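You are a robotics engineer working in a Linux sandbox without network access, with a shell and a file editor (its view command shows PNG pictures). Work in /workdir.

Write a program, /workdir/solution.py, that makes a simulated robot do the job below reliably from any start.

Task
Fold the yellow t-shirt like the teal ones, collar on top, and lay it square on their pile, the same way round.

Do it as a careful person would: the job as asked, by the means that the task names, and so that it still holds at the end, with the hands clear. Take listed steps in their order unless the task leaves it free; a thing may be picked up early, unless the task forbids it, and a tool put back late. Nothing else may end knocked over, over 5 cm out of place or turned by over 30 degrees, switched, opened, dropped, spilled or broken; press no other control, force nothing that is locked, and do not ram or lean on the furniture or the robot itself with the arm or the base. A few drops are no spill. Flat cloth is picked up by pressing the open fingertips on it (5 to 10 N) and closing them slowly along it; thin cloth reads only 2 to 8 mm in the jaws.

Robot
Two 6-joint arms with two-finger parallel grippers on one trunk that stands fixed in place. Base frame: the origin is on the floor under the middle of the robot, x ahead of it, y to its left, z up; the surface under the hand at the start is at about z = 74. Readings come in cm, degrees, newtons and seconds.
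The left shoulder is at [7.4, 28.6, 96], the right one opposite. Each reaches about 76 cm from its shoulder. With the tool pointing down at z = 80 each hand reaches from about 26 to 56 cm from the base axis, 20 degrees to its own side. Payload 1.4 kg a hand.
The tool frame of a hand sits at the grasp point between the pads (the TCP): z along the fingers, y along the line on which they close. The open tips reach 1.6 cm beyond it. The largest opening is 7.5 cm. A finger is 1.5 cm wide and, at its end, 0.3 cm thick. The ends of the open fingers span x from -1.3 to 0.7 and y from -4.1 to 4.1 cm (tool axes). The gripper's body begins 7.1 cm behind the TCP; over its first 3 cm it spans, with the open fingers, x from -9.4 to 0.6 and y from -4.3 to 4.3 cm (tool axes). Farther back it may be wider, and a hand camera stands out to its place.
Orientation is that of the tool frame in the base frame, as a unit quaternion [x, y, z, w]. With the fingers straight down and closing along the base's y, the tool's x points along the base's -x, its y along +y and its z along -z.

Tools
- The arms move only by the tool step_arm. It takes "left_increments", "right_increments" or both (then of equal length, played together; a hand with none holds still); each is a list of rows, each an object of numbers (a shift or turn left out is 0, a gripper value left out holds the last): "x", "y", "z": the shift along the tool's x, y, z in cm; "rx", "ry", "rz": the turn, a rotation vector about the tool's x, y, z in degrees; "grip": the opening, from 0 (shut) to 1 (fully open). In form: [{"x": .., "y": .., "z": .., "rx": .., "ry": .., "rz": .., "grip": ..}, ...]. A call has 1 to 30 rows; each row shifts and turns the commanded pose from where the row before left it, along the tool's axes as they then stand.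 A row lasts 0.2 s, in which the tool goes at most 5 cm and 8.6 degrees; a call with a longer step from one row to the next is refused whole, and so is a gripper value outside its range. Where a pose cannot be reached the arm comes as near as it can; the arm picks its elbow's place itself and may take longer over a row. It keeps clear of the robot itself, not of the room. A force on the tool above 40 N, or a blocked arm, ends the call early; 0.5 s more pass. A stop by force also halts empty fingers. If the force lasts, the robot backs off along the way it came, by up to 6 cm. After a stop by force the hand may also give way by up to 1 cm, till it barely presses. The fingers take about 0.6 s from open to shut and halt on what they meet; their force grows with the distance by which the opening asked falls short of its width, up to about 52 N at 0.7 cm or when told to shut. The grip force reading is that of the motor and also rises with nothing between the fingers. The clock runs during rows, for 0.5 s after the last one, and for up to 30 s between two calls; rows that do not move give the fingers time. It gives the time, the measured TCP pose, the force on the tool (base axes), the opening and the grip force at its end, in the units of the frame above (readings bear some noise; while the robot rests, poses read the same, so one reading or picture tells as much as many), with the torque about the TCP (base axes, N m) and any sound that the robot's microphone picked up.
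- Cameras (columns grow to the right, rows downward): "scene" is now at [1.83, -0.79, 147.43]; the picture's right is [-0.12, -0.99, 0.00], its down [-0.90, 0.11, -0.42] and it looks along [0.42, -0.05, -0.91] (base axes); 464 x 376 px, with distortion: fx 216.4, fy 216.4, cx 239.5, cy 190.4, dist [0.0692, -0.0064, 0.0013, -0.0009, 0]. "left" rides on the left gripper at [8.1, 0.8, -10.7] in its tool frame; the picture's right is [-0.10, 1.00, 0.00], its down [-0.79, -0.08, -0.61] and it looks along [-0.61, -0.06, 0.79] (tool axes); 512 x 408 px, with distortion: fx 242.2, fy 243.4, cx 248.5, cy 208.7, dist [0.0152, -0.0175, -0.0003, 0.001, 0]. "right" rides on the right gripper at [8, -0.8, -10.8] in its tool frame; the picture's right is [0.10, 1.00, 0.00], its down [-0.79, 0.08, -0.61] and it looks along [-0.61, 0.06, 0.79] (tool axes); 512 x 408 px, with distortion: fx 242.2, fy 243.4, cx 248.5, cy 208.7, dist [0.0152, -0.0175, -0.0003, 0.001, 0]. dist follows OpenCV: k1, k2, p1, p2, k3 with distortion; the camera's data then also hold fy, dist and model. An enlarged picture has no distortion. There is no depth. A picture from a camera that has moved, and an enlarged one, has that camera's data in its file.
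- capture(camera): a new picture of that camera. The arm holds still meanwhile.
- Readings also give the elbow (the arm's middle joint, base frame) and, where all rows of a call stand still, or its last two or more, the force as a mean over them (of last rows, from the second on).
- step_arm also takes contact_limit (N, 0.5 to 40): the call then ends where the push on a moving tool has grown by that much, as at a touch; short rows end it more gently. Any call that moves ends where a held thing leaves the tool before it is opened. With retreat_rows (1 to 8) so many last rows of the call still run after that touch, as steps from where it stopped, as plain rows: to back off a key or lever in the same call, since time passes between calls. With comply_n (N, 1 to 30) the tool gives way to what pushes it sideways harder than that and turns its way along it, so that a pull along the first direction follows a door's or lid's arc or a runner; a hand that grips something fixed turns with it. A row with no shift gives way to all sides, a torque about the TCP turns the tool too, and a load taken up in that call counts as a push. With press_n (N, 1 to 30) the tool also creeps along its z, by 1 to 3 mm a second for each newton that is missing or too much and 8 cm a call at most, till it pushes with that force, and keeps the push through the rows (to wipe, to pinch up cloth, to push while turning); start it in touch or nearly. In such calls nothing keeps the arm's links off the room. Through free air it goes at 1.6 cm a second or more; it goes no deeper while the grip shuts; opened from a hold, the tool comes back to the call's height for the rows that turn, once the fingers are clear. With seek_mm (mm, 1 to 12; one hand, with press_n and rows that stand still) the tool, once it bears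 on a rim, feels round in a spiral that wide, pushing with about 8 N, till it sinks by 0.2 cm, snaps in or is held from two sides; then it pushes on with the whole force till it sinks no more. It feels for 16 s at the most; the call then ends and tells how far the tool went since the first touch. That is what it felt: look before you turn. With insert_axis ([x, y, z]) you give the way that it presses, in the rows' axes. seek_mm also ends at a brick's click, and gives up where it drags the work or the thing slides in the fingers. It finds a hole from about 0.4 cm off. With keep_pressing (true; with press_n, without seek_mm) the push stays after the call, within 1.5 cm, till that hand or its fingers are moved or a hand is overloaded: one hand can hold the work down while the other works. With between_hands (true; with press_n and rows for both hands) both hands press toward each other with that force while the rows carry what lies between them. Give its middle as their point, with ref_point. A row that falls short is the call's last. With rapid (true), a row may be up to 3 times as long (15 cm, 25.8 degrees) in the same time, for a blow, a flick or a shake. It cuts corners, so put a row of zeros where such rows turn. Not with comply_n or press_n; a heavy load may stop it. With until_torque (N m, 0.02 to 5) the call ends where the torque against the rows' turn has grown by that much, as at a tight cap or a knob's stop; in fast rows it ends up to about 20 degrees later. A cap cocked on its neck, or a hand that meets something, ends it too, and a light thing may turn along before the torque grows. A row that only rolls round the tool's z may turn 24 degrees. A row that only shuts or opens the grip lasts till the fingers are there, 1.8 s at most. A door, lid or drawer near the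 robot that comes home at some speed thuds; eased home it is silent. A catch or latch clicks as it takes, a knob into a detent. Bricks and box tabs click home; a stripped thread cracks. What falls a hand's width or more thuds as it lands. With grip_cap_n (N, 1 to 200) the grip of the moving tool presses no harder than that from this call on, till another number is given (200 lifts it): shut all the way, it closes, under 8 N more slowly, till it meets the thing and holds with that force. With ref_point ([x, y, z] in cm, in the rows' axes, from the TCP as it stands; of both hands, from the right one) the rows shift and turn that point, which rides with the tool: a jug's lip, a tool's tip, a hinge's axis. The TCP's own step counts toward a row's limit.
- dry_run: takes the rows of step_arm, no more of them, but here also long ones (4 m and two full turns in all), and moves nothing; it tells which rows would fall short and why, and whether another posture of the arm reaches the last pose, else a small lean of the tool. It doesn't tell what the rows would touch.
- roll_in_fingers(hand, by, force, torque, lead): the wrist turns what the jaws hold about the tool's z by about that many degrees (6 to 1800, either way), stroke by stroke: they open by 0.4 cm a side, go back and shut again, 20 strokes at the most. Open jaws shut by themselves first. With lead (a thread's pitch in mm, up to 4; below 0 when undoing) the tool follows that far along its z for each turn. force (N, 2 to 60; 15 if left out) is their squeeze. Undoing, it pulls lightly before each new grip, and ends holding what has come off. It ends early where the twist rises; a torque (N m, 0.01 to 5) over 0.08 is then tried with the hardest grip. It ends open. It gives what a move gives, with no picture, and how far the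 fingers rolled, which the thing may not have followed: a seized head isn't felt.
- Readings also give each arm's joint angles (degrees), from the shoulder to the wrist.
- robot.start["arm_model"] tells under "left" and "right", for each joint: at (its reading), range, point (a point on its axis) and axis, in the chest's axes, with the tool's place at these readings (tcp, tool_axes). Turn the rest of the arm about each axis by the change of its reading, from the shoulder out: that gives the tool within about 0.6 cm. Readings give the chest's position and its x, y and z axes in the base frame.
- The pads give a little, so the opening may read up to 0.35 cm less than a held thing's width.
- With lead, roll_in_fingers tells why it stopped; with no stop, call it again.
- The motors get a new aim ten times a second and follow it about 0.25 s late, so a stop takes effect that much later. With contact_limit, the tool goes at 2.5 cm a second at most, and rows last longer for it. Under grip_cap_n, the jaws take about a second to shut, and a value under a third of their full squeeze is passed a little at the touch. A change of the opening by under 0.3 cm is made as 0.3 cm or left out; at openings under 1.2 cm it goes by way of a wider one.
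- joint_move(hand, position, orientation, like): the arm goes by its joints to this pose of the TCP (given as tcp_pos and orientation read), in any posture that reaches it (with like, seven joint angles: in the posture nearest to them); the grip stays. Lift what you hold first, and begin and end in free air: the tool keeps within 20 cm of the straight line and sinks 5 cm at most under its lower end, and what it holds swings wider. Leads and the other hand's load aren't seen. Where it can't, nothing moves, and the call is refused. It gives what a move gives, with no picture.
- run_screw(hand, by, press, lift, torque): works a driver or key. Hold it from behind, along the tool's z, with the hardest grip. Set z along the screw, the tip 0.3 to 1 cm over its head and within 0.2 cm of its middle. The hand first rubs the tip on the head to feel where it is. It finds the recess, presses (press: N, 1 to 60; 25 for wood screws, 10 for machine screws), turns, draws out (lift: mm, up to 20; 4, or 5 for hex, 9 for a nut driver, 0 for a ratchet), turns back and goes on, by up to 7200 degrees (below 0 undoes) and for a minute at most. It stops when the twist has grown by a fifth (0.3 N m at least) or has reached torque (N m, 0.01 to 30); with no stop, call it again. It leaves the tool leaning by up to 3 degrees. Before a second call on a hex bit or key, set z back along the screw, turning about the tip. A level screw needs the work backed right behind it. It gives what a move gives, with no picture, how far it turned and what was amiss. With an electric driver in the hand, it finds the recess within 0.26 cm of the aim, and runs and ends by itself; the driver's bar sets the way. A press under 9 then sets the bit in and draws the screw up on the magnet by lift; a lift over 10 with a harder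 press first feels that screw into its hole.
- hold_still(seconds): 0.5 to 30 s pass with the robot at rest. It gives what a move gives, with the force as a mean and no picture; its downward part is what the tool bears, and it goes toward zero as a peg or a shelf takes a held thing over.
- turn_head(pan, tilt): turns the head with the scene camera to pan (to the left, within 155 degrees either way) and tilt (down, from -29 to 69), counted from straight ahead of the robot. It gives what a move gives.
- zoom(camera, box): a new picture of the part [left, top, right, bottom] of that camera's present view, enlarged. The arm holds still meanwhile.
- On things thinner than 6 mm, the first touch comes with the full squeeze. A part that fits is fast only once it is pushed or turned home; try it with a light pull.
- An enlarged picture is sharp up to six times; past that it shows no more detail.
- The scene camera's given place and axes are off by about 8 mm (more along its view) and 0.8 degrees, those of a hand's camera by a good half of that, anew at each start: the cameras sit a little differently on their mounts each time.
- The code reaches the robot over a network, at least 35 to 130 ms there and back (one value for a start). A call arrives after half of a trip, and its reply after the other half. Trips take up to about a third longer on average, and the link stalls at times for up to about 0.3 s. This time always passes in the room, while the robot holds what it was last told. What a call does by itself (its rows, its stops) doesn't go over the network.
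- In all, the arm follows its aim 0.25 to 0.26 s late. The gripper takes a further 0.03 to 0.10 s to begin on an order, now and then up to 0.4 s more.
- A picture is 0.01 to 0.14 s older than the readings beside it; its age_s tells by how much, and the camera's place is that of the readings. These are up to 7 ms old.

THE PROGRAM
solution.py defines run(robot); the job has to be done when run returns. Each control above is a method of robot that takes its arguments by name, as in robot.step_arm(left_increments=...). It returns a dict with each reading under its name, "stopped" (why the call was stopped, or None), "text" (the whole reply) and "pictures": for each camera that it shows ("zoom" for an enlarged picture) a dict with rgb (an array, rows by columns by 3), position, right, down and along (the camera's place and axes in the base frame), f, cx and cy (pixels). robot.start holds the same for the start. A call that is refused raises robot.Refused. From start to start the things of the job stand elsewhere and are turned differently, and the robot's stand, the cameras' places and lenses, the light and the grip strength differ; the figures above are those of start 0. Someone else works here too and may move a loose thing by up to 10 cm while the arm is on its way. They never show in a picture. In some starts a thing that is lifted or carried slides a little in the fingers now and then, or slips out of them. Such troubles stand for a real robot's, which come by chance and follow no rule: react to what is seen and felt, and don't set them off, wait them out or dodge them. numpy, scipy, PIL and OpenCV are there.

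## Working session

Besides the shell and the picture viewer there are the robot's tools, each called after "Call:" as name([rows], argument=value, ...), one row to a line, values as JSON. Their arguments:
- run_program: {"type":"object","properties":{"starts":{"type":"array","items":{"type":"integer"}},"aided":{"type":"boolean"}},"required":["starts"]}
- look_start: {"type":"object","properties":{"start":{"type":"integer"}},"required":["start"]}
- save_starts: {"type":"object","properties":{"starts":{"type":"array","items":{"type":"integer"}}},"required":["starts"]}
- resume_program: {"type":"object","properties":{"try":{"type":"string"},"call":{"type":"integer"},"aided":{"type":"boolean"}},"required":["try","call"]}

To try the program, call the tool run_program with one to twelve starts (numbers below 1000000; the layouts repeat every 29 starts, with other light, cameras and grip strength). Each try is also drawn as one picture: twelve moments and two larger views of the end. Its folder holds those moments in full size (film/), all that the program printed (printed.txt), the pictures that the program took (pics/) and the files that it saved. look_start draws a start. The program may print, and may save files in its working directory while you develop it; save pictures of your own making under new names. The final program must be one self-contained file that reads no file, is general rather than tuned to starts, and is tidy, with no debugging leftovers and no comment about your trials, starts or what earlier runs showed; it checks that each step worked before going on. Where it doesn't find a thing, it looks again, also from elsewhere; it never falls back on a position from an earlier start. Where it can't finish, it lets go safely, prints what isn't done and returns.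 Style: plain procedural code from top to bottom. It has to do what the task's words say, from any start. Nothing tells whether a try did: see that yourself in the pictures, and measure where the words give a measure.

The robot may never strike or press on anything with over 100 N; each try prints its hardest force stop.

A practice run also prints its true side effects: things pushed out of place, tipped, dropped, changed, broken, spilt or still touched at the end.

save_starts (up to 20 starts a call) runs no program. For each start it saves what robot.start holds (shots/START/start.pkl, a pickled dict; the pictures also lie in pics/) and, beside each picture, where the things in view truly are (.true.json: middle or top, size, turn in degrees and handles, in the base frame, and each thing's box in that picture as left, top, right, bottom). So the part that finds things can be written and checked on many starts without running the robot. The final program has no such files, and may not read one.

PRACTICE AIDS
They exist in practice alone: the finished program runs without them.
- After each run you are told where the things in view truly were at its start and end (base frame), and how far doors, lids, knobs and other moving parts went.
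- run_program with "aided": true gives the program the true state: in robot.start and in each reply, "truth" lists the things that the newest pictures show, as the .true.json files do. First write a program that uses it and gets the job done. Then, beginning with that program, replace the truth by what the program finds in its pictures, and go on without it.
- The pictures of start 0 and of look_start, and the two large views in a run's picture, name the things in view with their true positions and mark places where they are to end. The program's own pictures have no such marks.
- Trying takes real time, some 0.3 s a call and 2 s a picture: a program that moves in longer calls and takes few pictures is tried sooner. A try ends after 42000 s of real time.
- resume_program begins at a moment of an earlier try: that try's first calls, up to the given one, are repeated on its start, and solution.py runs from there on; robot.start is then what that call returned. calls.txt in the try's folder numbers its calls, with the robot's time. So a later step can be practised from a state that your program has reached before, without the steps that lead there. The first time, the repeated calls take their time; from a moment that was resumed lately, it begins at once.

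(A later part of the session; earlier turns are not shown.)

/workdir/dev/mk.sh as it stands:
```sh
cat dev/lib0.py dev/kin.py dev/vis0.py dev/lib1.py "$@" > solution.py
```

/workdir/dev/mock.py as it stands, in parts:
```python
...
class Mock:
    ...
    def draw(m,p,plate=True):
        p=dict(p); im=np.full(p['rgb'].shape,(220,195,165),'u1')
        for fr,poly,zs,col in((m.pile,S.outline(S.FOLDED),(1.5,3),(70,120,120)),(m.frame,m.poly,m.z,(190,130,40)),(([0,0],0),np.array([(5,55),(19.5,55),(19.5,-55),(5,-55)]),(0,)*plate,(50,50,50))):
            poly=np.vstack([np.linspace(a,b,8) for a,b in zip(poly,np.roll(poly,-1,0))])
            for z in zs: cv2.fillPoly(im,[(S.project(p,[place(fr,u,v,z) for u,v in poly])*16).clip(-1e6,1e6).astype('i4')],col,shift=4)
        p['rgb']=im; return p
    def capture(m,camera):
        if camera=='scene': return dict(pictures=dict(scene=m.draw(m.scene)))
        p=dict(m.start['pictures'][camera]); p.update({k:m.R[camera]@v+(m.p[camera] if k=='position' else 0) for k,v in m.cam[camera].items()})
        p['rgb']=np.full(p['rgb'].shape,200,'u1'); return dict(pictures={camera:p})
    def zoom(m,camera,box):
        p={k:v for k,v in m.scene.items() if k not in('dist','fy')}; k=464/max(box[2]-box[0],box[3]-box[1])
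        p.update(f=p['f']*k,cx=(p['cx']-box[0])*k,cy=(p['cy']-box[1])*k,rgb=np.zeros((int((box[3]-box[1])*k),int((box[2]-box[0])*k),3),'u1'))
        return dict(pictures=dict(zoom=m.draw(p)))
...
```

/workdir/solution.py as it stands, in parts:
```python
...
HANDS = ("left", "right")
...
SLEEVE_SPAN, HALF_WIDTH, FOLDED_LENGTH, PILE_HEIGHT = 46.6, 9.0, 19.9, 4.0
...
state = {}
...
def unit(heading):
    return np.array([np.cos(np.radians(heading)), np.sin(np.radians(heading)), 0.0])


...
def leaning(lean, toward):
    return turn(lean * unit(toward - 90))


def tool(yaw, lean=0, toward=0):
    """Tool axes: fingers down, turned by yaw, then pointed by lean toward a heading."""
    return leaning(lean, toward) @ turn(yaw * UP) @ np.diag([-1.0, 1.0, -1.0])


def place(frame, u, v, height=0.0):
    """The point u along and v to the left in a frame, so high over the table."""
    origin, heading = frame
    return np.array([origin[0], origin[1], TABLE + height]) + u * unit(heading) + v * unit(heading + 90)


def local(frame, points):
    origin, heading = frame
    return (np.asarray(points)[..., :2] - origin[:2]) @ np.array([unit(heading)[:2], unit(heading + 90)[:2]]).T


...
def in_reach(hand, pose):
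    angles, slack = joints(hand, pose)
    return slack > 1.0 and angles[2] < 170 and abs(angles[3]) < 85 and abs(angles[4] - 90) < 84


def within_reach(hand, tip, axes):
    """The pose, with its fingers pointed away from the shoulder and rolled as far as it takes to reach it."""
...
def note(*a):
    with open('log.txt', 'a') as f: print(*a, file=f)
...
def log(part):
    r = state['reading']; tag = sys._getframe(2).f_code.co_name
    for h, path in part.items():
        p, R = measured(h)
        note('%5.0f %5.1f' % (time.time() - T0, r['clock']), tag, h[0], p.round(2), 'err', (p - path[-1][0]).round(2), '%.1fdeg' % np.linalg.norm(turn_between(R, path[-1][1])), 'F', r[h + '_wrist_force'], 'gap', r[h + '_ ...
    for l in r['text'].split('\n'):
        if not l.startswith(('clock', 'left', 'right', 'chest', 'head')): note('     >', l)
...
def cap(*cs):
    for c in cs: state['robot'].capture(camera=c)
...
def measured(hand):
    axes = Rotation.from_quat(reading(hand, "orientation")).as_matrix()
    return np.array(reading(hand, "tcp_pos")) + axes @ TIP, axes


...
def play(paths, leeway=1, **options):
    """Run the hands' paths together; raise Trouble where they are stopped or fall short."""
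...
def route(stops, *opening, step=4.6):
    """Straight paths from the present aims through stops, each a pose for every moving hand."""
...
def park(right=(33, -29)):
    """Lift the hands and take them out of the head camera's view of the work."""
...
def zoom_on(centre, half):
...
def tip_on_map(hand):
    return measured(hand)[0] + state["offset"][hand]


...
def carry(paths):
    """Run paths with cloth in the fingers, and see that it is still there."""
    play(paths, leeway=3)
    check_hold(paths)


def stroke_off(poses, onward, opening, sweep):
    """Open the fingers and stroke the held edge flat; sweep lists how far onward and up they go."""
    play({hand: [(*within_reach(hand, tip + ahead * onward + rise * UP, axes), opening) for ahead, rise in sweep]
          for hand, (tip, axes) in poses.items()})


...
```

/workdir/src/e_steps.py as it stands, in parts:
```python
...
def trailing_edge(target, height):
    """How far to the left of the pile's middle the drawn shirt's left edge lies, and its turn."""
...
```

View /workdir/pics/hv041.png

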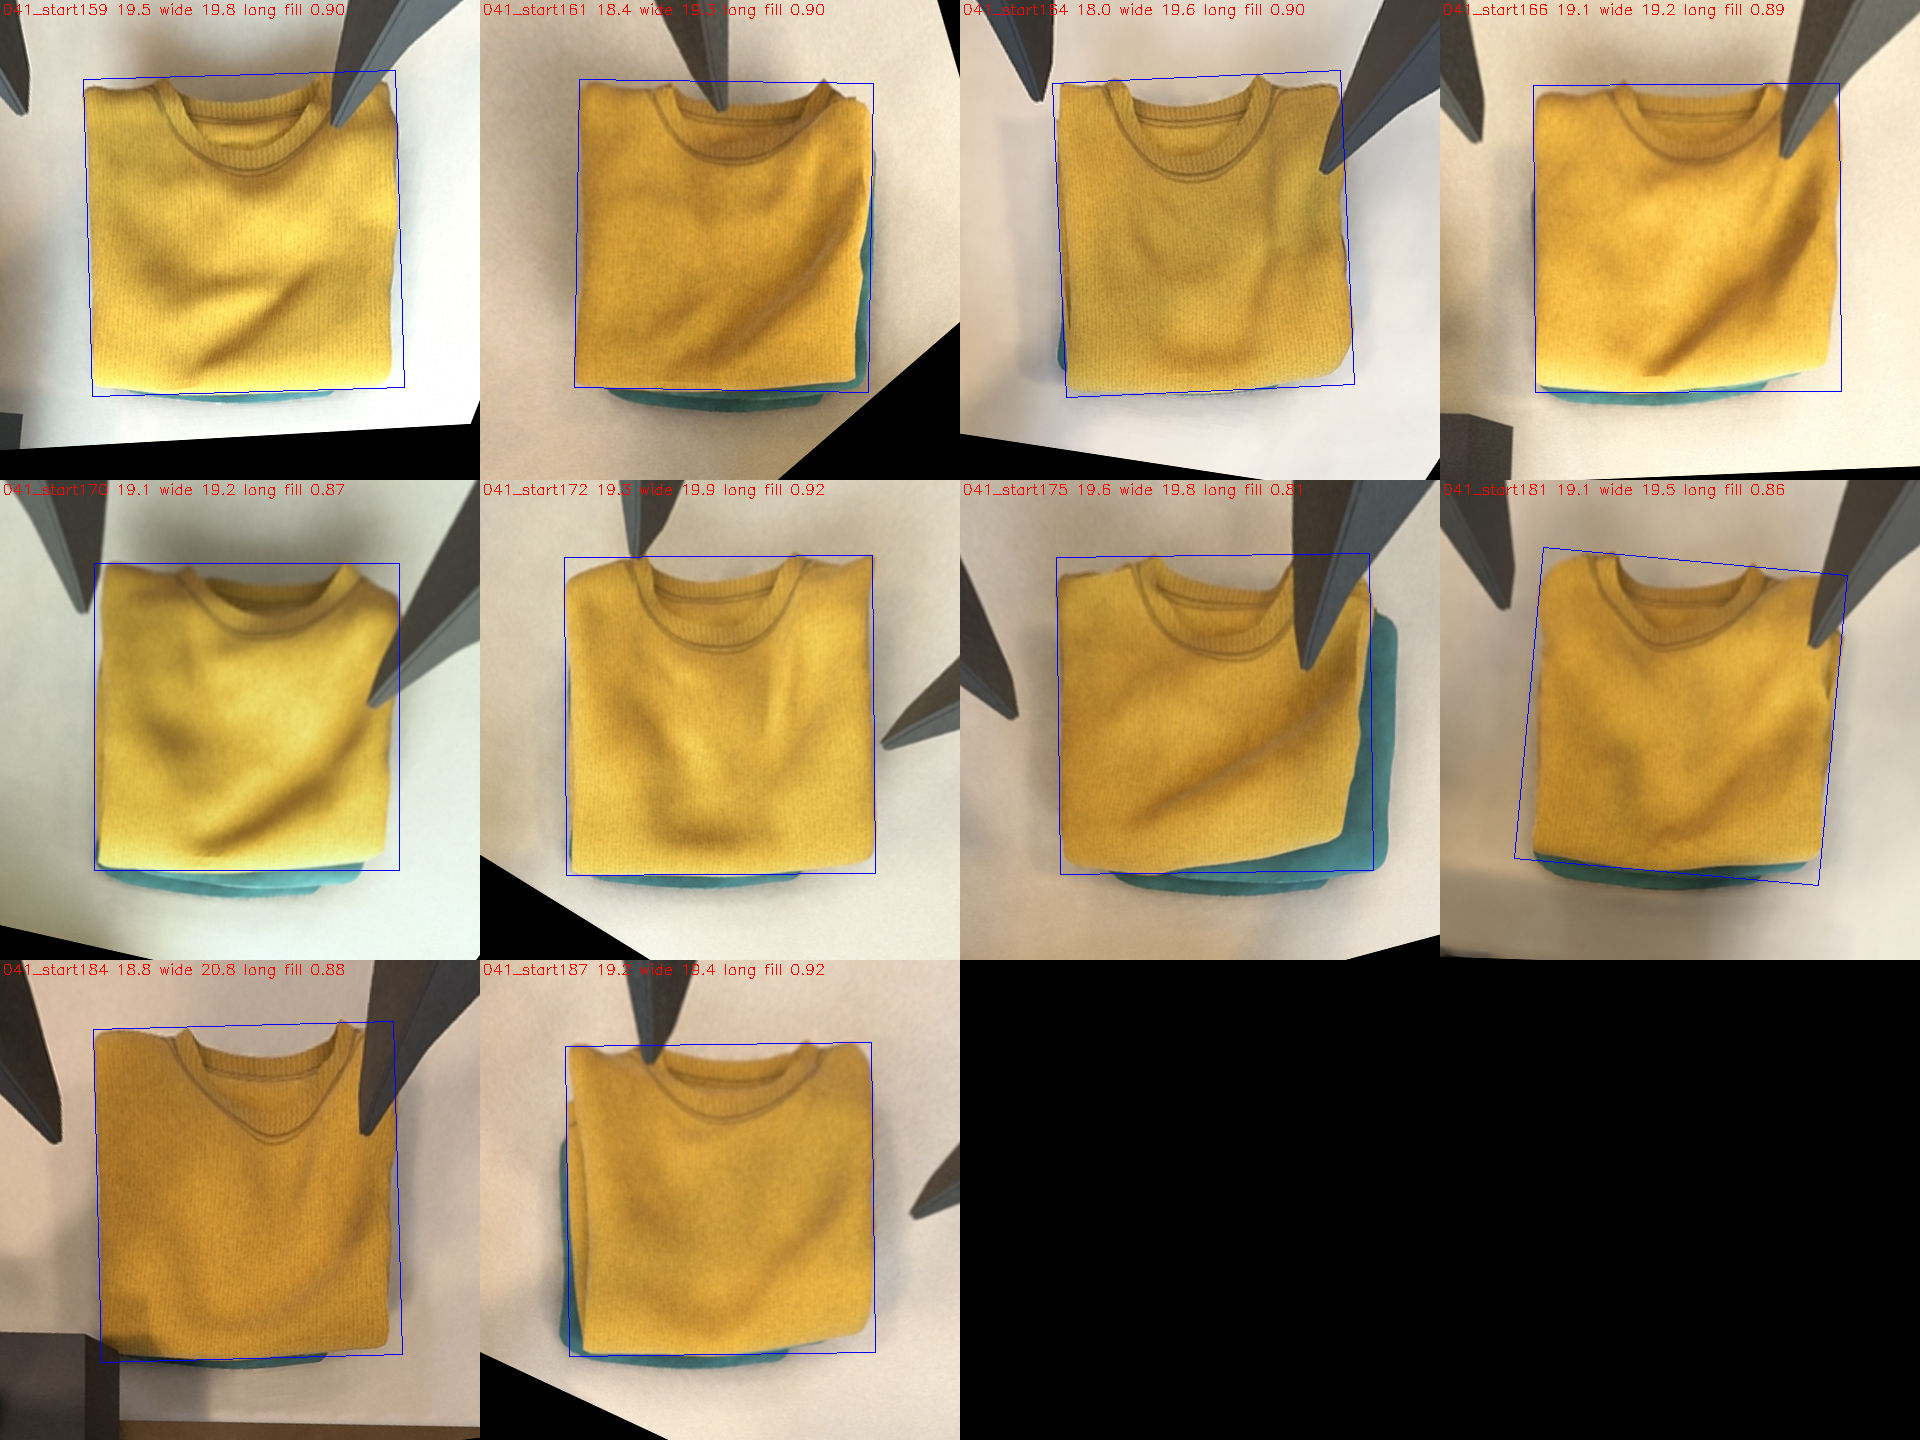

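View /workdir/pics/m041.png

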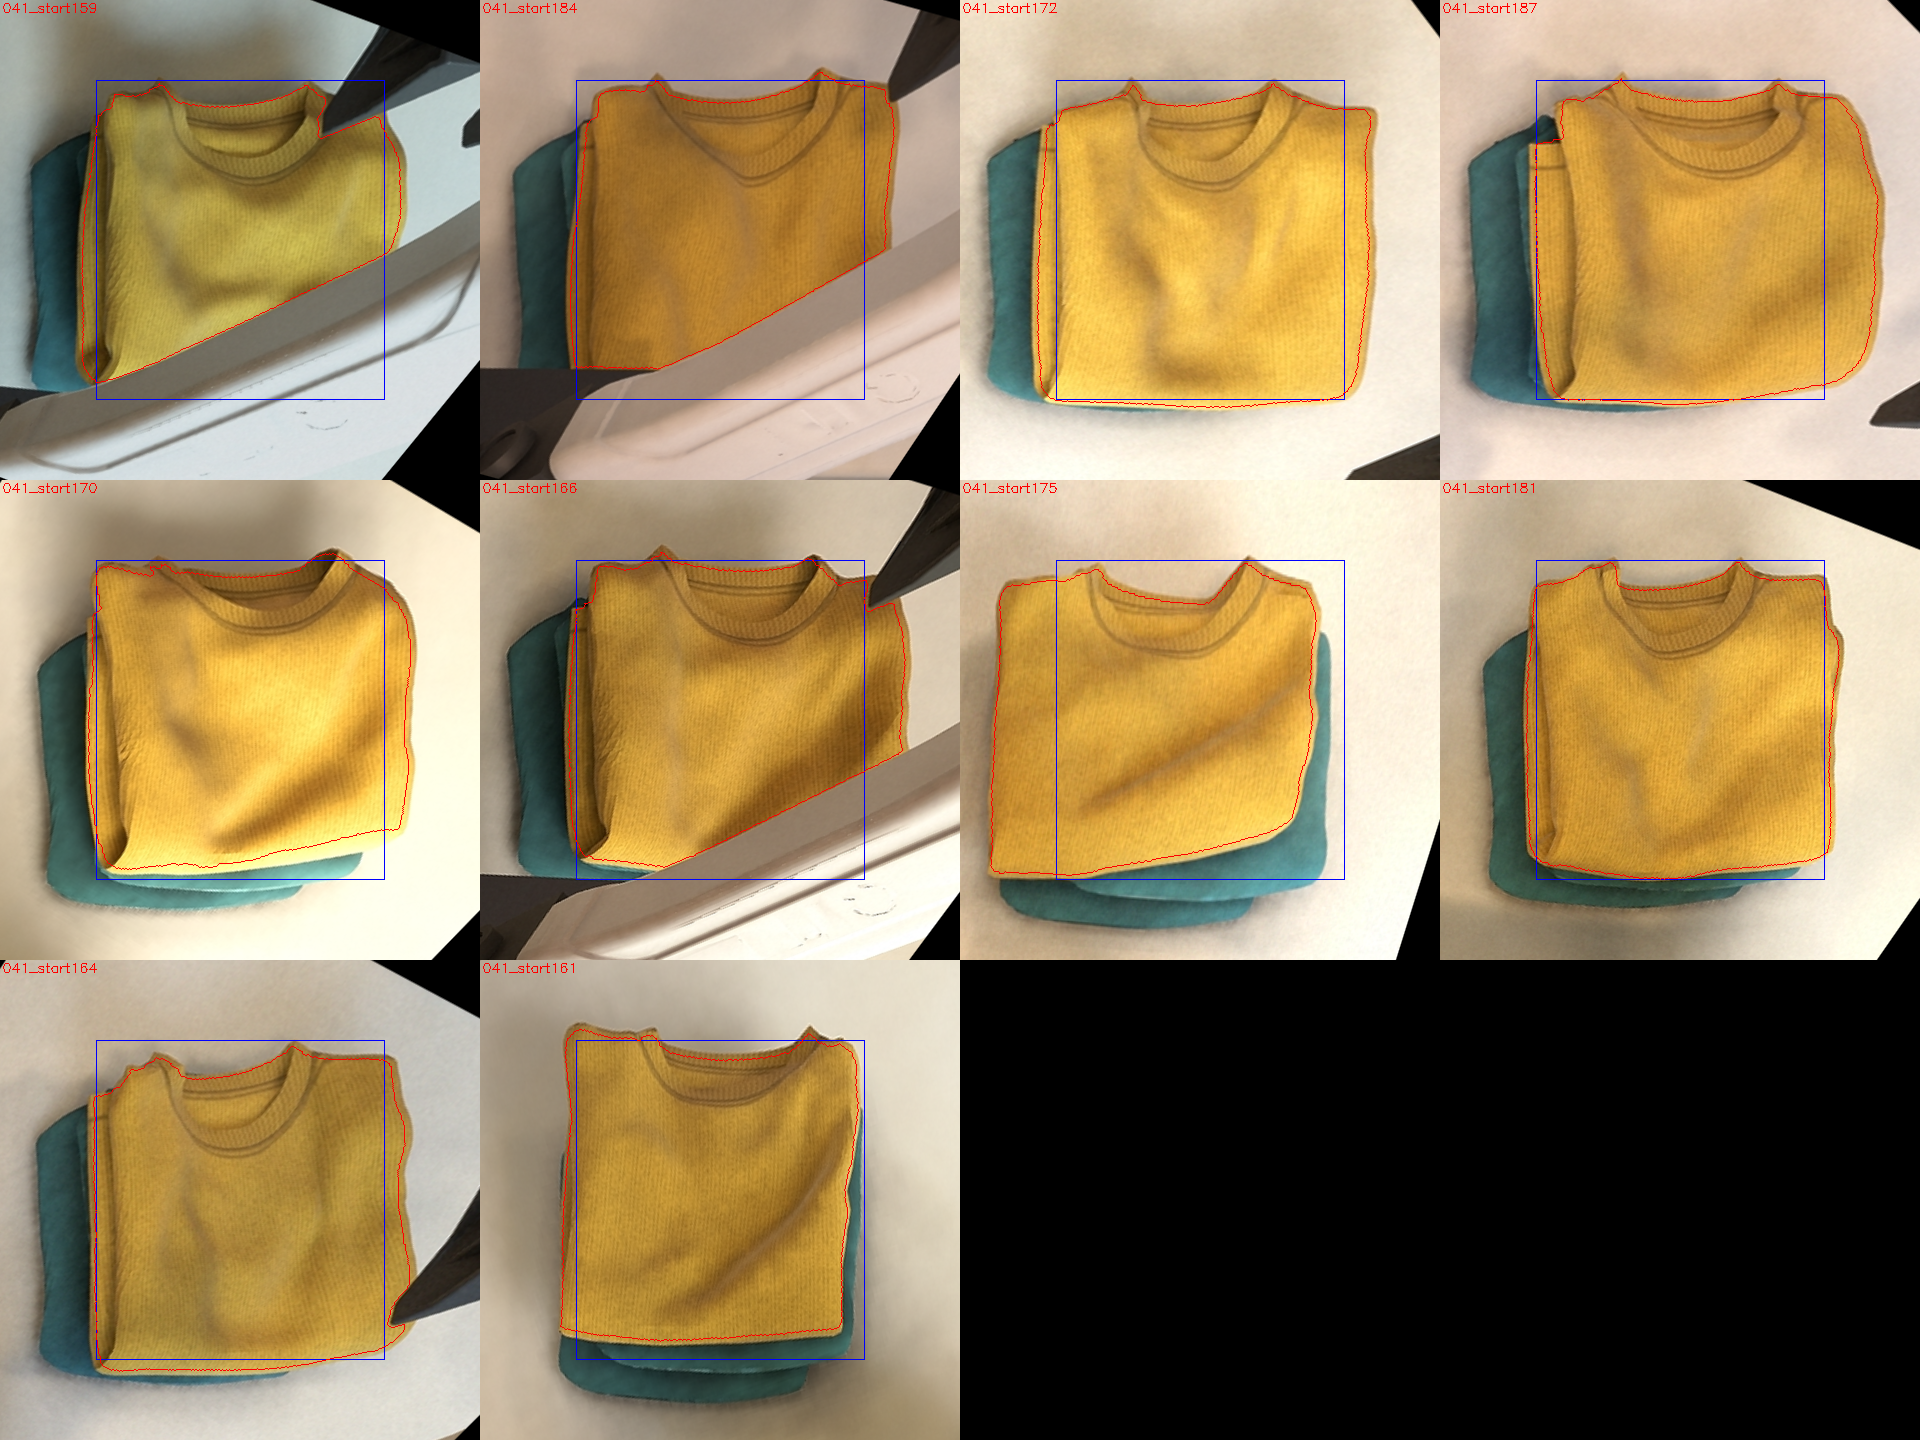

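```bash
cd /workdir && cat dev/sheet.py dev/p.py dev/f.py; ls runs/041_start175 runs/041_start175/film; ls runs/041_start175/pics/*.png | tail -22; grep -n "" runs/041_start175/log.txt | tail -45
```

```text
import sys,glob
from PIL import Image,ImageDraw
# usage: sheet.py cols run:lo:hi[:kind] ...
cols=int(sys.argv[1]); f=[]
for a in sys.argv[2:]:
    a=a.split(':'); d=sorted(glob.glob('runs/*'+a[0]))[-1]; lo=int(a[1]) if len(a)>1 and a[1] else 1; hi=int(a[2]) if len(a)>2 and a[2] else 9999; k=a[3] if len(a)>3 else ''
    f+=[p for p in sorted(glob.glob(d+'/pics/*'+k+'.png')) if lo<=int(p.split('/')[-1].split('_')[0])<=hi]
w=min(1800//cols,600); h=w*408//512
W=Image.new('RGB',(w*cols,h*((len(f)+cols-1)//cols)))
for i,p in enumerate(f):
    im=Image.open(p).convert('RGB'); s=min(w/im.width,h/im.height)
    im=im.resize((int(im.width*s),int(im.height*s)),Image.LANCZOS); ImageDraw.Draw(im).text((3,3),p[5:].replace('/pics',''),fill=(255,0,0))
    W.paste(im,(w*(i%cols),h*(i//cols)))
W.save('pics/a.png'); print(len(f))
# top views in the pile's frame: p.py run:lo:hi[:z] ...
exec(open('/workdir/dev/h.py').read())
import re
ims=[]
for a in sys.argv[1:]:
    a=a.split(':'); d=sorted(glob.glob('runs/*'+a[0]))[-1]; lo,hi=int(a[1]),int(a[2]); z=float(a[3]) if len(a)>3 else 4.5
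    m=re.findall(r'pile \[ *(\S+) +(\S+) +\S+ *\] (\S+)',open(d+'/log.txt').read())[-1]; fr=(np.array([float(m[0]),float(m[1]),74]),float(m[2]))
    fs=sorted(glob.glob(d+'/pics/*zoom.png')); fs=fs[lo:hi or None] if lo<0 else [p for p in fs if lo<=int(p.split('/')[-1][:3])<=hi]
    for p in fs:
        pic=load(p); s=9; U,V=np.meshgrid(16-np.arange(32*s)/s,35-np.arange(49*s)/s,indexing='ij')
        P=fr[0]+U[...,None]*unit(fr[1])+V[...,None]*unit(fr[1]+90)+z*UP
        uv=project(pic,P).astype('f4'); im=cv2.remap(pic['rgb'],uv[...,0],uv[...,1],cv2.INTER_CUBIC)
        for u in (-10,0,10): im[(16-u)*s,::4]=(0,0,255)
        for v in (-9,0,9,18,27): im[::4,(35-v)*s]=(0,0,255)
        cv2.putText(im,d[5:]+' '+p.split('/')[-1][:3],(2,12),0,.4,(255,0,0)); ims.append(im)
while len(ims)%4: ims.append(ims[0]*0)
cv2.imwrite('pics/a.png',np.vstack([np.hstack(ims[i:i+4]) for i in range(0,len(ims),4)])[...,::-1])
# the zooms that follow a scene picture (the looks), as top views: f.py run [first last]
exec(open('/workdir/dev/h.py').read())
ims=[]
for a in sys.argv[1:]:
    a=a.split(':'); d=sorted(glob.glob('runs/*'+a[0]))[-1]; l=[]; last=None
    for p in sorted(glob.glob(d+'/pics/*zoom.png')):
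        n=int(p.split('/')[-1][:3])
        if not os.path.exists(d+'/pics/%03d_scene.png'%(n-1)): continue
        pic=load(p); h,w=pic['rgb'].shape[:2]
        if not colours(pic)['yellow'][h//2,w//2] or (last and n-last<3): continue
        last=n; c=cells(footprint(pic,'yellow',[.6])); lo,hi=c.min(0),c.max(0); m=(lo+hi)/2; r=max(hi-lo)/2+2
        im=cv2.resize(top(pic,m[0]-r,m[0]+r,m[1]-r,m[1]+r,74.6,s=300/r,grid=0),(300,300),interpolation=cv2.INTER_AREA); cv2.putText(im,d[5:]+' %d'%n,(2,12),0,.4,(255,0,0)); l.append(im)
    ims+=[l[i] for i in map(int,a[1].split(',')) if -len(l)<=i<len(l)] if len(a)>1 else l
while len(ims)%6: ims.append(ims[0]*0)
cv2.imwrite('pics/a.png',np.vstack([np.hstack(ims[i:i+6]) for i in range(0,len(ims),6)])[...,::-1])
runs/041_start175:
calls.txt
film
film.png
k01_loc.pkl
k02_loc.pkl
k03_loc.pkl
k04_loc.pkl
k05_loc.pkl
k06_loc.pkl
k07_loc.pkl
k08_loc.pkl
k09_loc.pkl
k10_loc.pkl
k11_loc.pkl
k12_loc.pkl
log.txt
pics
printed.txt
solution.py
state_001.2_0.z
state_006.8_1.z
state_019.3_1.z
state_035.3_1.z
state_035.3_2.z
state_051.8_2.z
state_051.8_3.z
state_067.8_3.z
state_083.7_3.z
state_104.8_3.z
state_104.8_4.z
state_121.1_4.z
state_144.6_4.z

runs/041_start175/film:
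00_0s.png
01_7s.png
02_25s.png
03_35s.png
04_47s.png
05_52s.png
06_74s.png
07_89s.png
08_105s.png
09_114s.png
10_133s.png
11_147s.png
runs/041_start175/pics/129_zoom.png
runs/041_start175/pics/130_right.png
runs/041_start175/pics/135_right.png
runs/041_start175/pics/137_right.png
runs/041_start175/pics/141_scene.png
runs/041_start175/pics/142_zoom.png
runs/041_start175/pics/143_scene.png
runs/041_start175/pics/144_zoom.png
runs/041_start175/pics/146_zoom.png
runs/041_start175/pics/147_right.png
runs/041_start175/pics/150_right.png
runs/041_start175/pics/153_right.png
runs/041_start175/pics/154_zoom.png
runs/041_start175/pics/156_zoom.png
runs/041_start175/pics/158_zoom.png
runs/041_start175/pics/160_zoom.png
runs/041_start175/pics/161_right.png
runs/041_start175/pics/164_zoom.png
runs/041_start175/pics/165_right.png
runs/041_start175/pics/168_zoom.png
runs/041_start175/pics/170_scene.png
runs/041_start175/pics/171_zoom.png
97: 2052  95.3 carry l [19.01  1.21 90.09] err [-0.17 -0.33  0.59] 1.5deg F [0.2, -0.7, 0.9] gap 0.23 47.7 
98: 2052  95.3 carry r [ 21.85 -10.52  89.96] err [-0.25  0.09  0.46] 1.4deg F [1.6, 2.1, 1.3] gap 0.39 41.0 
99:   hem 20.7 aside 0.3 [-8.52571876  8.32809894] [-9.22958323  9.50706358]
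100: 2218  98.8 carry l [45.1   7.4  77.15] err [0.31 0.4  0.35] 1.4deg F [-3.9, -0.4, 0.8] gap 0.23 47.0 
101: 2218  98.8 carry r [48.16 -5.15 77.13] err [ 0.44 -0.01  0.33] 1.0deg F [-1.0, 0.1, 3.0] gap 0.39 41.1 
102: 2315 101.4 stroke_off l [47.24  8.08 84.03] err [0.   0.58 0.23] 0.9deg F [-1.6, 0.6, -0.2] gap 2.53 0.0 
103: 2315 101.4 stroke_off r [50.46 -5.   83.91] err [ 0.3  -0.36  0.11] 0.5deg F [0.8, 0.9, -1.3] gap 2.48 0.0 
104: 2336 104.8 park l [33.01 33.25 91.41] err [0.01 0.25 0.41] 0.3deg F [2.6, 0.3, -0.5] gap 2.53 0.0 
105: 2336 104.8 park r [ 32.93 -29.24  91.41] err [-0.07 -0.24  0.41] 0.3deg F [1.5, 0.6, 0.5] gap 2.48 0.1 
106:== step 3 at 104.8
107:== step 4 at 104.8
108: 2348 107.5 park r [ 29.83 -55.08  91.36] err [-0.17 -0.08  0.36] 0.6deg F [-1.7, 1.7, -0.6] gap 2.48 0.1 
109:   pile [ 42.2 -39.2  74. ] -10.2 seen 1.00 excess 0.5
110:   packet length 19.1 width 17.7
111:   packet [41.4 -0.4 74. ] 7.4 seen 0.94 excess 0.1
112: 2368 112.2 press_on r [40.4   1.32 79.44] err [-0.13  0.03  0.04] 0.4deg F [-2.0, -1.9, -0.4] gap 7.47 0.1 
113:   locate right [ 0.46 -1.39 -0.79 -2.7   0.87 -1.17] share 1.00 166 [-0.12 -0.24 -0.08]
114: 2400 114.0 press_on r [40.61  1.03 75.37] err [0.01 0.09 0.17] 0.3deg F [-2.7, -1.8, 0.5] gap 7.47 0.0 
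115: 2455 115.2 press_on r [40.59  1.   74.93] err [-0.01  0.06 -0.27] 0.3deg F [0.5, 1.1, 1.5] gap 7.47 0.1 
116: 2515 116.4 press_on r [40.6   1.03 74.83] err [-0.    0.09  0.01] 0.2deg F [-1.6, -1.3, 3.5] gap 7.47 0.1 
117: 2669 119.9 slide r [ 45.46 -13.08  74.46] err [-0.53  0.34 -0.37] 1.3deg F [-2.8, 0.7, 2.9] gap 7.47 0.1 
118: 2711 121.1 slide r [ 45.84 -14.28  78.45] err [-0.11  0.15 -0.27] 0.3deg F [2.3, 1.7, -0.5] gap 7.47 0.0 
119:== step 4 at 121.1
120: 2723 124.1 park r [ 29.89 -54.98  91.08] err [-0.11  0.02  0.08] 0.4deg F [-1.0, 1.1, -0.7] gap 7.47 0.1 
121:   pile [ 42.3 -39.2  74. ] -9.9 seen 1.00 excess 0.5
122:   packet [ 45.9 -13.7  74. ] -10.2 seen 0.93 excess 0.1
123: 2741 128.0 press_on r [ 45.49 -19.71  78.92] err [0.02 0.12 0.22] 0.4deg F [0.1, -0.3, 0.8] gap 4.58 0.1 
124:   locate right [-0.53  0.07 -0.81 -4.47  3.96 -1.97] share 0.97 145 [-0.16 -0.17 -0.11]
125: 2784 129.8 press_on r [ 46.45 -21.33  75.01] err [-0.02 -0.05  0.26] 0.1deg F [-2.7, -1.2, 10.0] gap 4.58 0.1 
126: 2829 131.0 press_on r [ 46.45 -21.33  75.04] err [-0.02 -0.05  0.29] 0.1deg F [-1.7, -1.2, 8.1] gap 4.58 0.0 
127: 2955 133.4 pinch r [ 46.93 -19.12  75.21] err [-0.02 -0.14  0.74] 0.7deg F [-0.1, -2.8, 10.1] gap 0.62 34.9 
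128: 3072 135.5 carry r [ 45.86 -28.01  82.59] err [-0.23 -0.35  0.09] 0.7deg F [1.8, 0.0, -1.6] gap 0.53 56.9 
129:   trailing v 24.7 turn 2.7 near -9.8 far 9.4
130: 3156 137.2 carry r [ 44.58 -35.74  84.59] err [-0.13 -0.2   0.09] 0.4deg F [0.0, 0.6, 0.0] gap 0.53 57.2 
131:   trailing v 16.8 turn -0.1 near -9.2 far 10.1
132: 3232 138.7 carry r [ 43.57 -42.2   85.  ] err [ 0.01 -0.05  0.  ] 0.3deg F [-2.3, 1.9, -0.6] gap 0.53 56.8 
133:   trailing v 12.8 turn -1.3 near -8.9 far 9.8
134:   twist -1.9 v -8.3
135: 3323 140.9 carry r [ 42.68 -47.1   80.32] err [0.07 0.56 0.02] 1.8deg F [-1.0, 0.5, 0.8] gap 0.53 57.4 
136: 3388 143.2 stroke_off r [ 42.1  -49.77  88.29] err [-0.1  -0.15 -0.01] 1.1deg F [1.6, -0.1, -0.3] gap 4.53 0.1 
137: 3397 144.6 draw_onto_pile r [ 37.38 -38.24  96.88] err [ 0.05  0.09 -0.12] 0.6deg F [1.8, -0.1, 0.6] gap 7.5 0.0 
138:== step 4 at 144.6
139: 3403 146.5 park r [ 29.93 -54.95  91.22] err [-0.07  0.05  0.22] 0.3deg F [-2.6, 1.3, -0.8] gap 7.5 0.2 
140:   packet [ 42.7 -39.4  74. ] -16.3 seen 0.77 excess 1.1
141:   laid 0.4 -0.1 -6.5 (np.float64(20.026336298443084), np.float64(19.349663471386243))
```

```bash
cd /workdir && python3 dev/sheet.py 4 041_start175:146:171
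```

```text
14
```

View /workdir/pics/a.png

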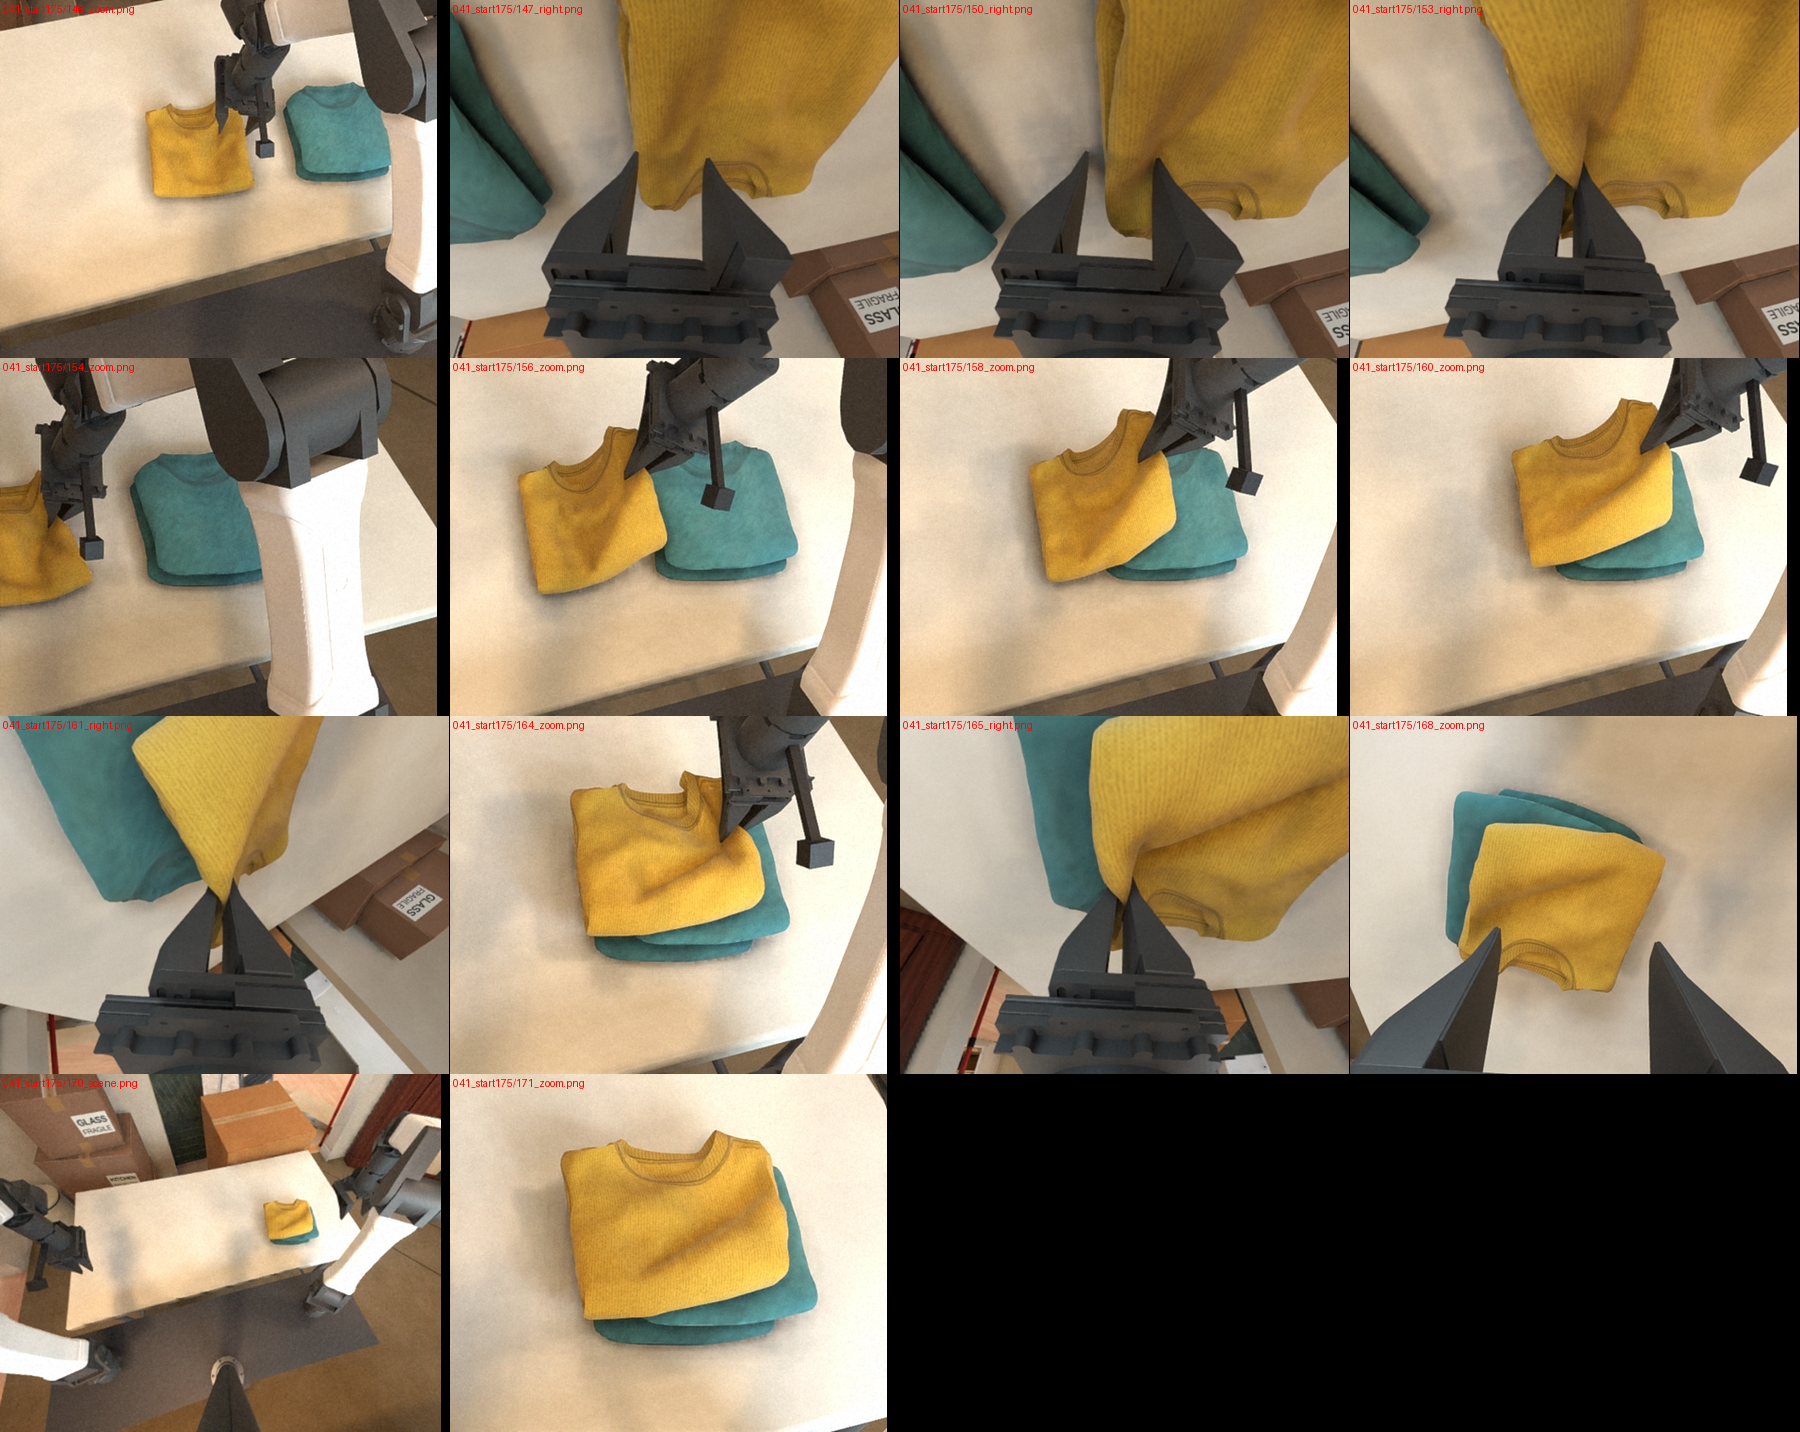

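```bash
cd /workdir && cat dev/half.py; cat mk.sh; cat dev/ed.py; sed -n 148,172p runs/041_start175/calls.txt | cut -c1-150; ls runs | tr '\n' ' '; ls dev old
```

```text
# build an experiment that starts at the top of the half fold: half.py RUN 'path expression'
import sys,glob,pickle,zlib,base64,os,numpy as np
exec(open('/workdir/dev/h.py').read())
d='runs/'+sys.argv[1]; L=open(d+'/log.txt').read().split('\n')
i=[k for k,l in enumerate(L) if l.startswith('   hem ')][0]; t=L[i-1].split()[1]
call=[int(l.split()[0]) for l in open(d+'/calls.txt') if l.split()[1]==t and 'step_arm' in l][0]
n=sum('locate' in l for l in L[:i]); ks=[pickle.load(open(d+'/k%02d_loc.pkl'%k,'rb')) for k in (n-1,n)]
sf=[f for f in sorted(glob.glob(d+'/state_*')) if float(f.split('_')[-2])>float(t)][0]
small=pickle.loads(zlib.decompress(open(sf,'rb').read()))[1]; small['mask']=ks[0]['mask']
src=''.join(open(f'src/{f}.py').read() for f in ('a_base','dbg','b_move','c_see','d_hand','e_steps'))
src=src.replace('    pinch(mask, grips, 4.4, 3.3, height=0.5)\n','').replace('[1] + 0.8 * SIDE[hand] for hand','[1] + 0.3 * SIDE[hand] for hand')
a=src.index('    carry(route([stop(3, 0, 4, 0)'); src=src[:a]+src[src.index('\n',a):]
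if len(sys.argv)>2:
    a=src.index('    carry(route([stop(hem'); src=src[:a]+'    '+sys.argv[2]+src[src.index('\n',a):]
src+='''
def run(robot):
    import zlib, base64
    state.update(pickle.loads(zlib.decompress(base64.b64decode(%r))), robot=robot, reading=robot.start)
    state["aim"] = {hand: measured(hand) for hand in HANDS}
    state["scene"] = robot.capture(camera="scene")["pictures"]["scene"]
    lay_collar_on_hem(state["mask"]); park(); mask = find("yellow"); truth(); note("   packet length", square_frame(mask, 0)[1:])
'''%base64.b64encode(zlib.compress(pickle.dumps(small)))
open('solution.py','w').write(src); print('call',call)
# sh mk.sh [state file to resume from]
cd /workdir; cat src/a_base.py src/dbg.py src/b_move.py src/c_see.py src/d_hand.py src/e_steps.py > solution.py
[ -n "$1" ] && echo "RESUME = '$(base64 -w0 $1)'" >> solution.py
python3 -m py_compile solution.py
def sub(f,a,b,n=1):
    p='/workdir/src/'+f+'.py'; s=open(p).read(); assert s.count(a)>=1,(f,a); open(p,'w').write(s.replace(a,b) if n==0 else s.replace(a,b,n))
def func(f,name,new):
    import re
    p='/workdir/src/'+f+'.py'; s=open(p).read(); a=s.index('def '+name+'('); m=re.search(r'\n\n\n(?=\S)',s[a:]); b=a+m.start() if m else len(s.rstrip())
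    open(p,'w').write(s[:a]+new.strip('\n')+s[b:])
148 144.6 s step_arm
149 144.7 s zoom
150 146.5 s step_arm
151 146.6 s capture
152 146.9 s zoom
002_start1 004_start0 005_start0 006_start12 006_start19 006_start27 007_start16 007_start21 008_start19 009_start12 009_start19 010_start12 011_start12 012_start12 013_start12 014_start12 015_start12 016_start12 017_start12 018_start12 019_start12 020_start12 023_start26 023_start6 024_start21 024_start6 025_start6 026_start6 027_start74 027_start85 028_start74 029_start74 030_start74 031_start85 032_start85 033_start74 034_start107 034_start113 034_start114 034_start122 035_start122 036_start113 037_start101 037_start109 037_start116 037_start127 037_start132 037_start151 038_start130 038_start136 038_start139 038_start141 038_start142 038_start143 038_start144 038_start153 038_start155 038_start158 039_start143 040_start143 041_start159 041_start161 041_start164 041_start166 041_start170 041_start172 041_start175 041_start181 041_start184 041_start187 dev:
big.py
crop.py
e1.py
e2.py
e3.py
e4.py
ed.py
end.py
f.py
h.py
half.py
hv.py
kin.py
l2.sh
l3.sh
lg.sh
lib0.py
lib1.py
loc.py
m.py
mk.sh
mock.py
p.py
per.py
pk.py
shadow.py
sheet.py
sl.py
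t1.py
t10.py
t11.py
t2.py
t3.py
t4.py
t5.py
t6.py
t7.py
t8.py
t9.py
vis0.py
w.py

old:
e_steps_v2.py
e_steps_v3.py
e_steps_v4.py
e_steps_v5.py
v1
x1.py
x2.py
x3.py
x4.py
x5.py
x6.py
x7.py
x8.py
xp.py
```

```bash
cd /workdir && cp src/e_steps.py old/e_steps_v6.py && cat > dev/draw.py <<'EOF'
# build an experiment that starts after the last pinch: draw.py RUN body.py
import sys,glob,pickle,zlib,base64,os,numpy as np
d='runs/'+sys.argv[1]; L=open(d+'/log.txt').read().split('\n')
i=[k for k,l in enumerate(L) if ' pinch r ' in l][-1]; t=L[i].split()[1]
call=[int(l.split()[0]) for l in open(d+'/calls.txt') if l.split()[1]==t and 'step_arm' in l][0]
sf=[f for f in sorted(glob.glob(d+'/state_*')) if float(f.split('_')[-2])>float(t)][0]
small=pickle.loads(zlib.decompress(open(sf,'rb').read()))[1]
src=''.join(open(f'src/{f}.py').read() for f in ('a_base','dbg','b_move','c_see','d_hand','e_steps'))
src+='''
def tr(tag):
    out = []
    for t in state['robot'].capture(camera='scene').get('truth', []):
        if 'size' in t: out.append('teal%%.0f %%s %%.1f' %% (t['centre'][2], local(state['target'], t['centre']).round(2), t['yaw']))
        else: out.append('Y %%s top %%s' %% (local(state['target'], t['centre']).round(1), t.get('top_z')))
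    note('  TR', tag, *out)
def run(robot):
    import zlib, base64
    state.update(pickle.loads(zlib.decompress(base64.b64decode(%r))), robot=robot, reading=robot.start)
    state["aim"] = {hand: measured(hand) for hand in HANDS}
    state["scene"] = robot.capture(camera="scene")["pictures"]["scene"]
    target, twist = state["target"], 0.0
    pitch = np.clip(2 * (target[0][0] - 35), -15, 20)
    along = np.interp(pitch, [-12, 20], [-0.4, 1.6])
    def axes(heading, lean):
        return leaning(lean, heading + 90) @ tool(heading, pitch, heading)
    def stop(u, v, height, lean):
        tip = place(target, u, v, height) - state["offset"]["right"]
        poses = [(tip, axes(target[1] + twist, angle)) for angle in range(lean, -40, -1)]
        return {"right": next((pose for pose in poses if in_reach("right", pose)), poses[-1])}
    u, v = local(target, tip_on_map("right"))
    tr('start')
'''%base64.b64encode(zlib.compress(pickle.dumps(small)))
src+=''.join('    '+l for l in open(sys.argv[2]))
src+='''
    play(route([{'right': within_reach('right', place(target, -5, 0, 23), tool(0))}], 7.5)); state['robot'].zoom(camera='right', box=[70, 0, 430, 290])
    park(right=state["clear"]); tr('end'); note("   pile", target[0].round(1), "%.1f" % target[1]); zoom_on(target[0], 18)
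'''
open('solution.py','w').write(src); print('call',call)
EOF
mkdir -p x && cat > x/a.py <<'EOF'
stops = [stop(u, v - 2, 3, 25)]
for v, height, edge_height, gain, lean in (12, 8.5, 1.2, 1.3, 30), (5, 12.5, 2.0, 1.0, 30), (1, 14.5, 3.5, 0.7, 28), (-2, 14.5, 4.5, 1.0, 28):
    carry(route([*stops, stop(along, v, height, lean)], step=2.3))
    left, skew = trailing_edge(target, edge_height); tr(v)
    stops, twist = [], np.clip(twist - gain * skew, -30, 30)
cap('right')
carry(route([stop(along, -4, 12.5, 28)], step=1.5)); tr(-4); trailing_edge(target, 4.8)
carry(route([stop(along, -5.7, 10, 22)], step=1.5)); tr(-5.7); trailing_edge(target, 4.8)
end = stop(along, -6.3, PILE_HEIGHT + 2.3, 0)
carry(route([end], step=1.5)); tr('down')
zoom_on(target[0], 18); cap("right")
stroke_off(end, unit(target[1] + twist - 90), 4.6, ((0.8, 0), (1.8, 0), (2.3, 0.1), (2.8, 0.6), (3.2, 2), (3.2, 5), (2, 8)))
EOF
python3 dev/draw.py 041_start175 x/a.py && python3 -m py_compile solution.py
```

```text
call 134
```

Call:
resume_program(try="041_start175", call=134, aided=true)

```text
start 175: the program ran to its end; ended at 151 s after 31 calls; force stops 0; side effects: none; picture: runs/042_start175/film.png
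truly, at the start (base frame, cm): yellow t-shirt middle [50.5, 0.8, 74.2], its own corners (two of the hem, then the upper outer ends) [[27.2, -9.6, 74.2], [33.7, 19.9, 74.2], [65.3, 21.1, 74.3], [55.4, -23.9, 74.3]], the middle of its top edge [68.1, -3.1, 74.2], 100% lying open; folded teal t-shirt middle [42.3, -39.5, 77.0], turned -100.0 degrees; folded teal t-shirt middle [41.6, -39.0, 75.0], turned -102.0 degrees
truly, at the end (base frame, cm): yellow t-shirt middle [42.2, -37.7, 79.5], its own corners (two of the hem, then the upper outer ends) [[51.1, -33.4, 78.5], [47.8, -44.3, 78.6], [45.9, -35.5, 79.5], [45.7, -39.1, 79.5]], the middle of its top edge [50.7, -40.8, 78.6], 27% lying open; folded teal t-shirt middle [42.3, -39.5, 77.0], turned -100.0 degrees; folded teal t-shirt middle [41.6, -39.0, 75.0], turned -102.0 degrees
```

```bash
cd /workdir && grep -v "truth" runs/042_start175/log.txt | cut -c1-170; python3 dev/sheet.py 4 042_start175:::zoom
```

```text
  TR start Y [-1.8 25.5] top 78.1 teal75 [-0.69  0.08] -102.0 teal77 [ 0.09 -0.29] -100.0
 2042 135.5 carry r [ 45.82 -27.8   81.92] err [-0.27 -0.14 -0.58] 1.1deg F [0.6, 1.5, -1.1] gap 0.53 56.5 
   trailing v 25.2 turn 4.1 near -10.0 far 9.1
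  TR 12 Y [-1.4 16.8] top 84.1 teal77 [ 0.09 -0.29] -100.0 teal75 [-0.69  0.08] -102.0
 2092 137.3 carry r [ 44.89 -34.6   86.18] err [ 0.   -0.05 -0.32] 1.0deg F [0.4, 0.4, -0.9] gap 0.53 57.0 
   trailing v 16.4 turn -0.5 near -9.0 far 10.6
  TR 5 Y [-0.5  9. ] top 88.4 teal77 [ 0.09 -0.29] -100.0 teal75 [-0.69  0.08] -102.0
 2140 138.7 carry r [ 44.26 -38.6   88.51] err [ 0.06 -0.1   0.01] 0.3deg F [-1.4, 1.2, 0.6] gap 0.53 56.8 
   trailing v 13.3 turn -0.3 near -8.4 far 11.1
  TR 1 Y [-0.2  5.9] top 90.8 teal77 [ 0.09 -0.29] -100.0 teal75 [-0.69  0.08] -102.0
 2189 140.1 carry r [ 43.81 -41.41  88.43] err [ 0.12  0.04 -0.07] 0.3deg F [-2.3, 2.7, -0.4] gap 0.53 57.5 
   trailing v 11.9 turn 3.0 near -8.4 far 11.5
  TR -2 Y [-0.2  3.9] top 90.8 teal77 [ 0.09 -0.29] -100.0 teal75 [-0.69  0.08] -102.0
 2228 141.6 carry r [ 43.38 -43.28  86.57] err [0.04 0.14 0.07] 0.5deg F [0.0, 0.5, 0.4] gap 0.53 56.8 
  TR -4 Y [-0.2  3. ] top 88.9 teal77 [ 0.09 -0.29] -100.0 teal75 [-0.69  0.08] -102.0
   trailing v 11.6 turn 2.2 near -8.6 far 11.1
 2279 143.2 carry r [ 43.03 -44.95  84.1 ] err [-0.03  0.14  0.1 ] 0.3deg F [0.4, 0.5, -0.3] gap 0.53 57.3 
  TR -5.7 Y [-0.3  1.8] top 86.5 teal77 [ 0.09 -0.29] -100.0 teal75 [-0.69  0.08] -102.0
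   trailing v 10.9 turn -2.1 near -8.3 far 10.8
 2330 144.8 carry r [ 43.01 -45.38  80.45] err [0.06 0.31 0.15] 1.3deg F [0.5, -0.4, 1.9] gap 0.53 57.0 
  TR down Y [-0.4  1.7] top 83.3 teal77 [ 0.09 -0.29] -100.0 teal75 [-0.69  0.08] -102.0
 2371 147.1 stroke_off r [ 42.3  -47.6   87.94] err [-0.05  0.   -0.36] 0.4deg F [-0.2, -0.8, -2.0] gap 4.53 0.1 
 2381 148.3 run r [ 37.45 -38.33  97.02] err [0.11 0.01 0.02] 0.6deg F [-1.6, 0.4, -0.9] gap 7.5 0.0 
 2385 150.2 park r [ 29.9  -54.95  91.07] err [-0.1   0.05  0.07] 0.4deg F [-1.7, 1.5, -1.0] gap 7.5 0.0 
  TR end Y [-0.3  1.5] top 82.8 teal77 [ 0.09 -0.29] -100.0 teal75 [-0.69  0.08] -102.0
   pile [ 42.3 -39.2  74. ] -9.9
9
```

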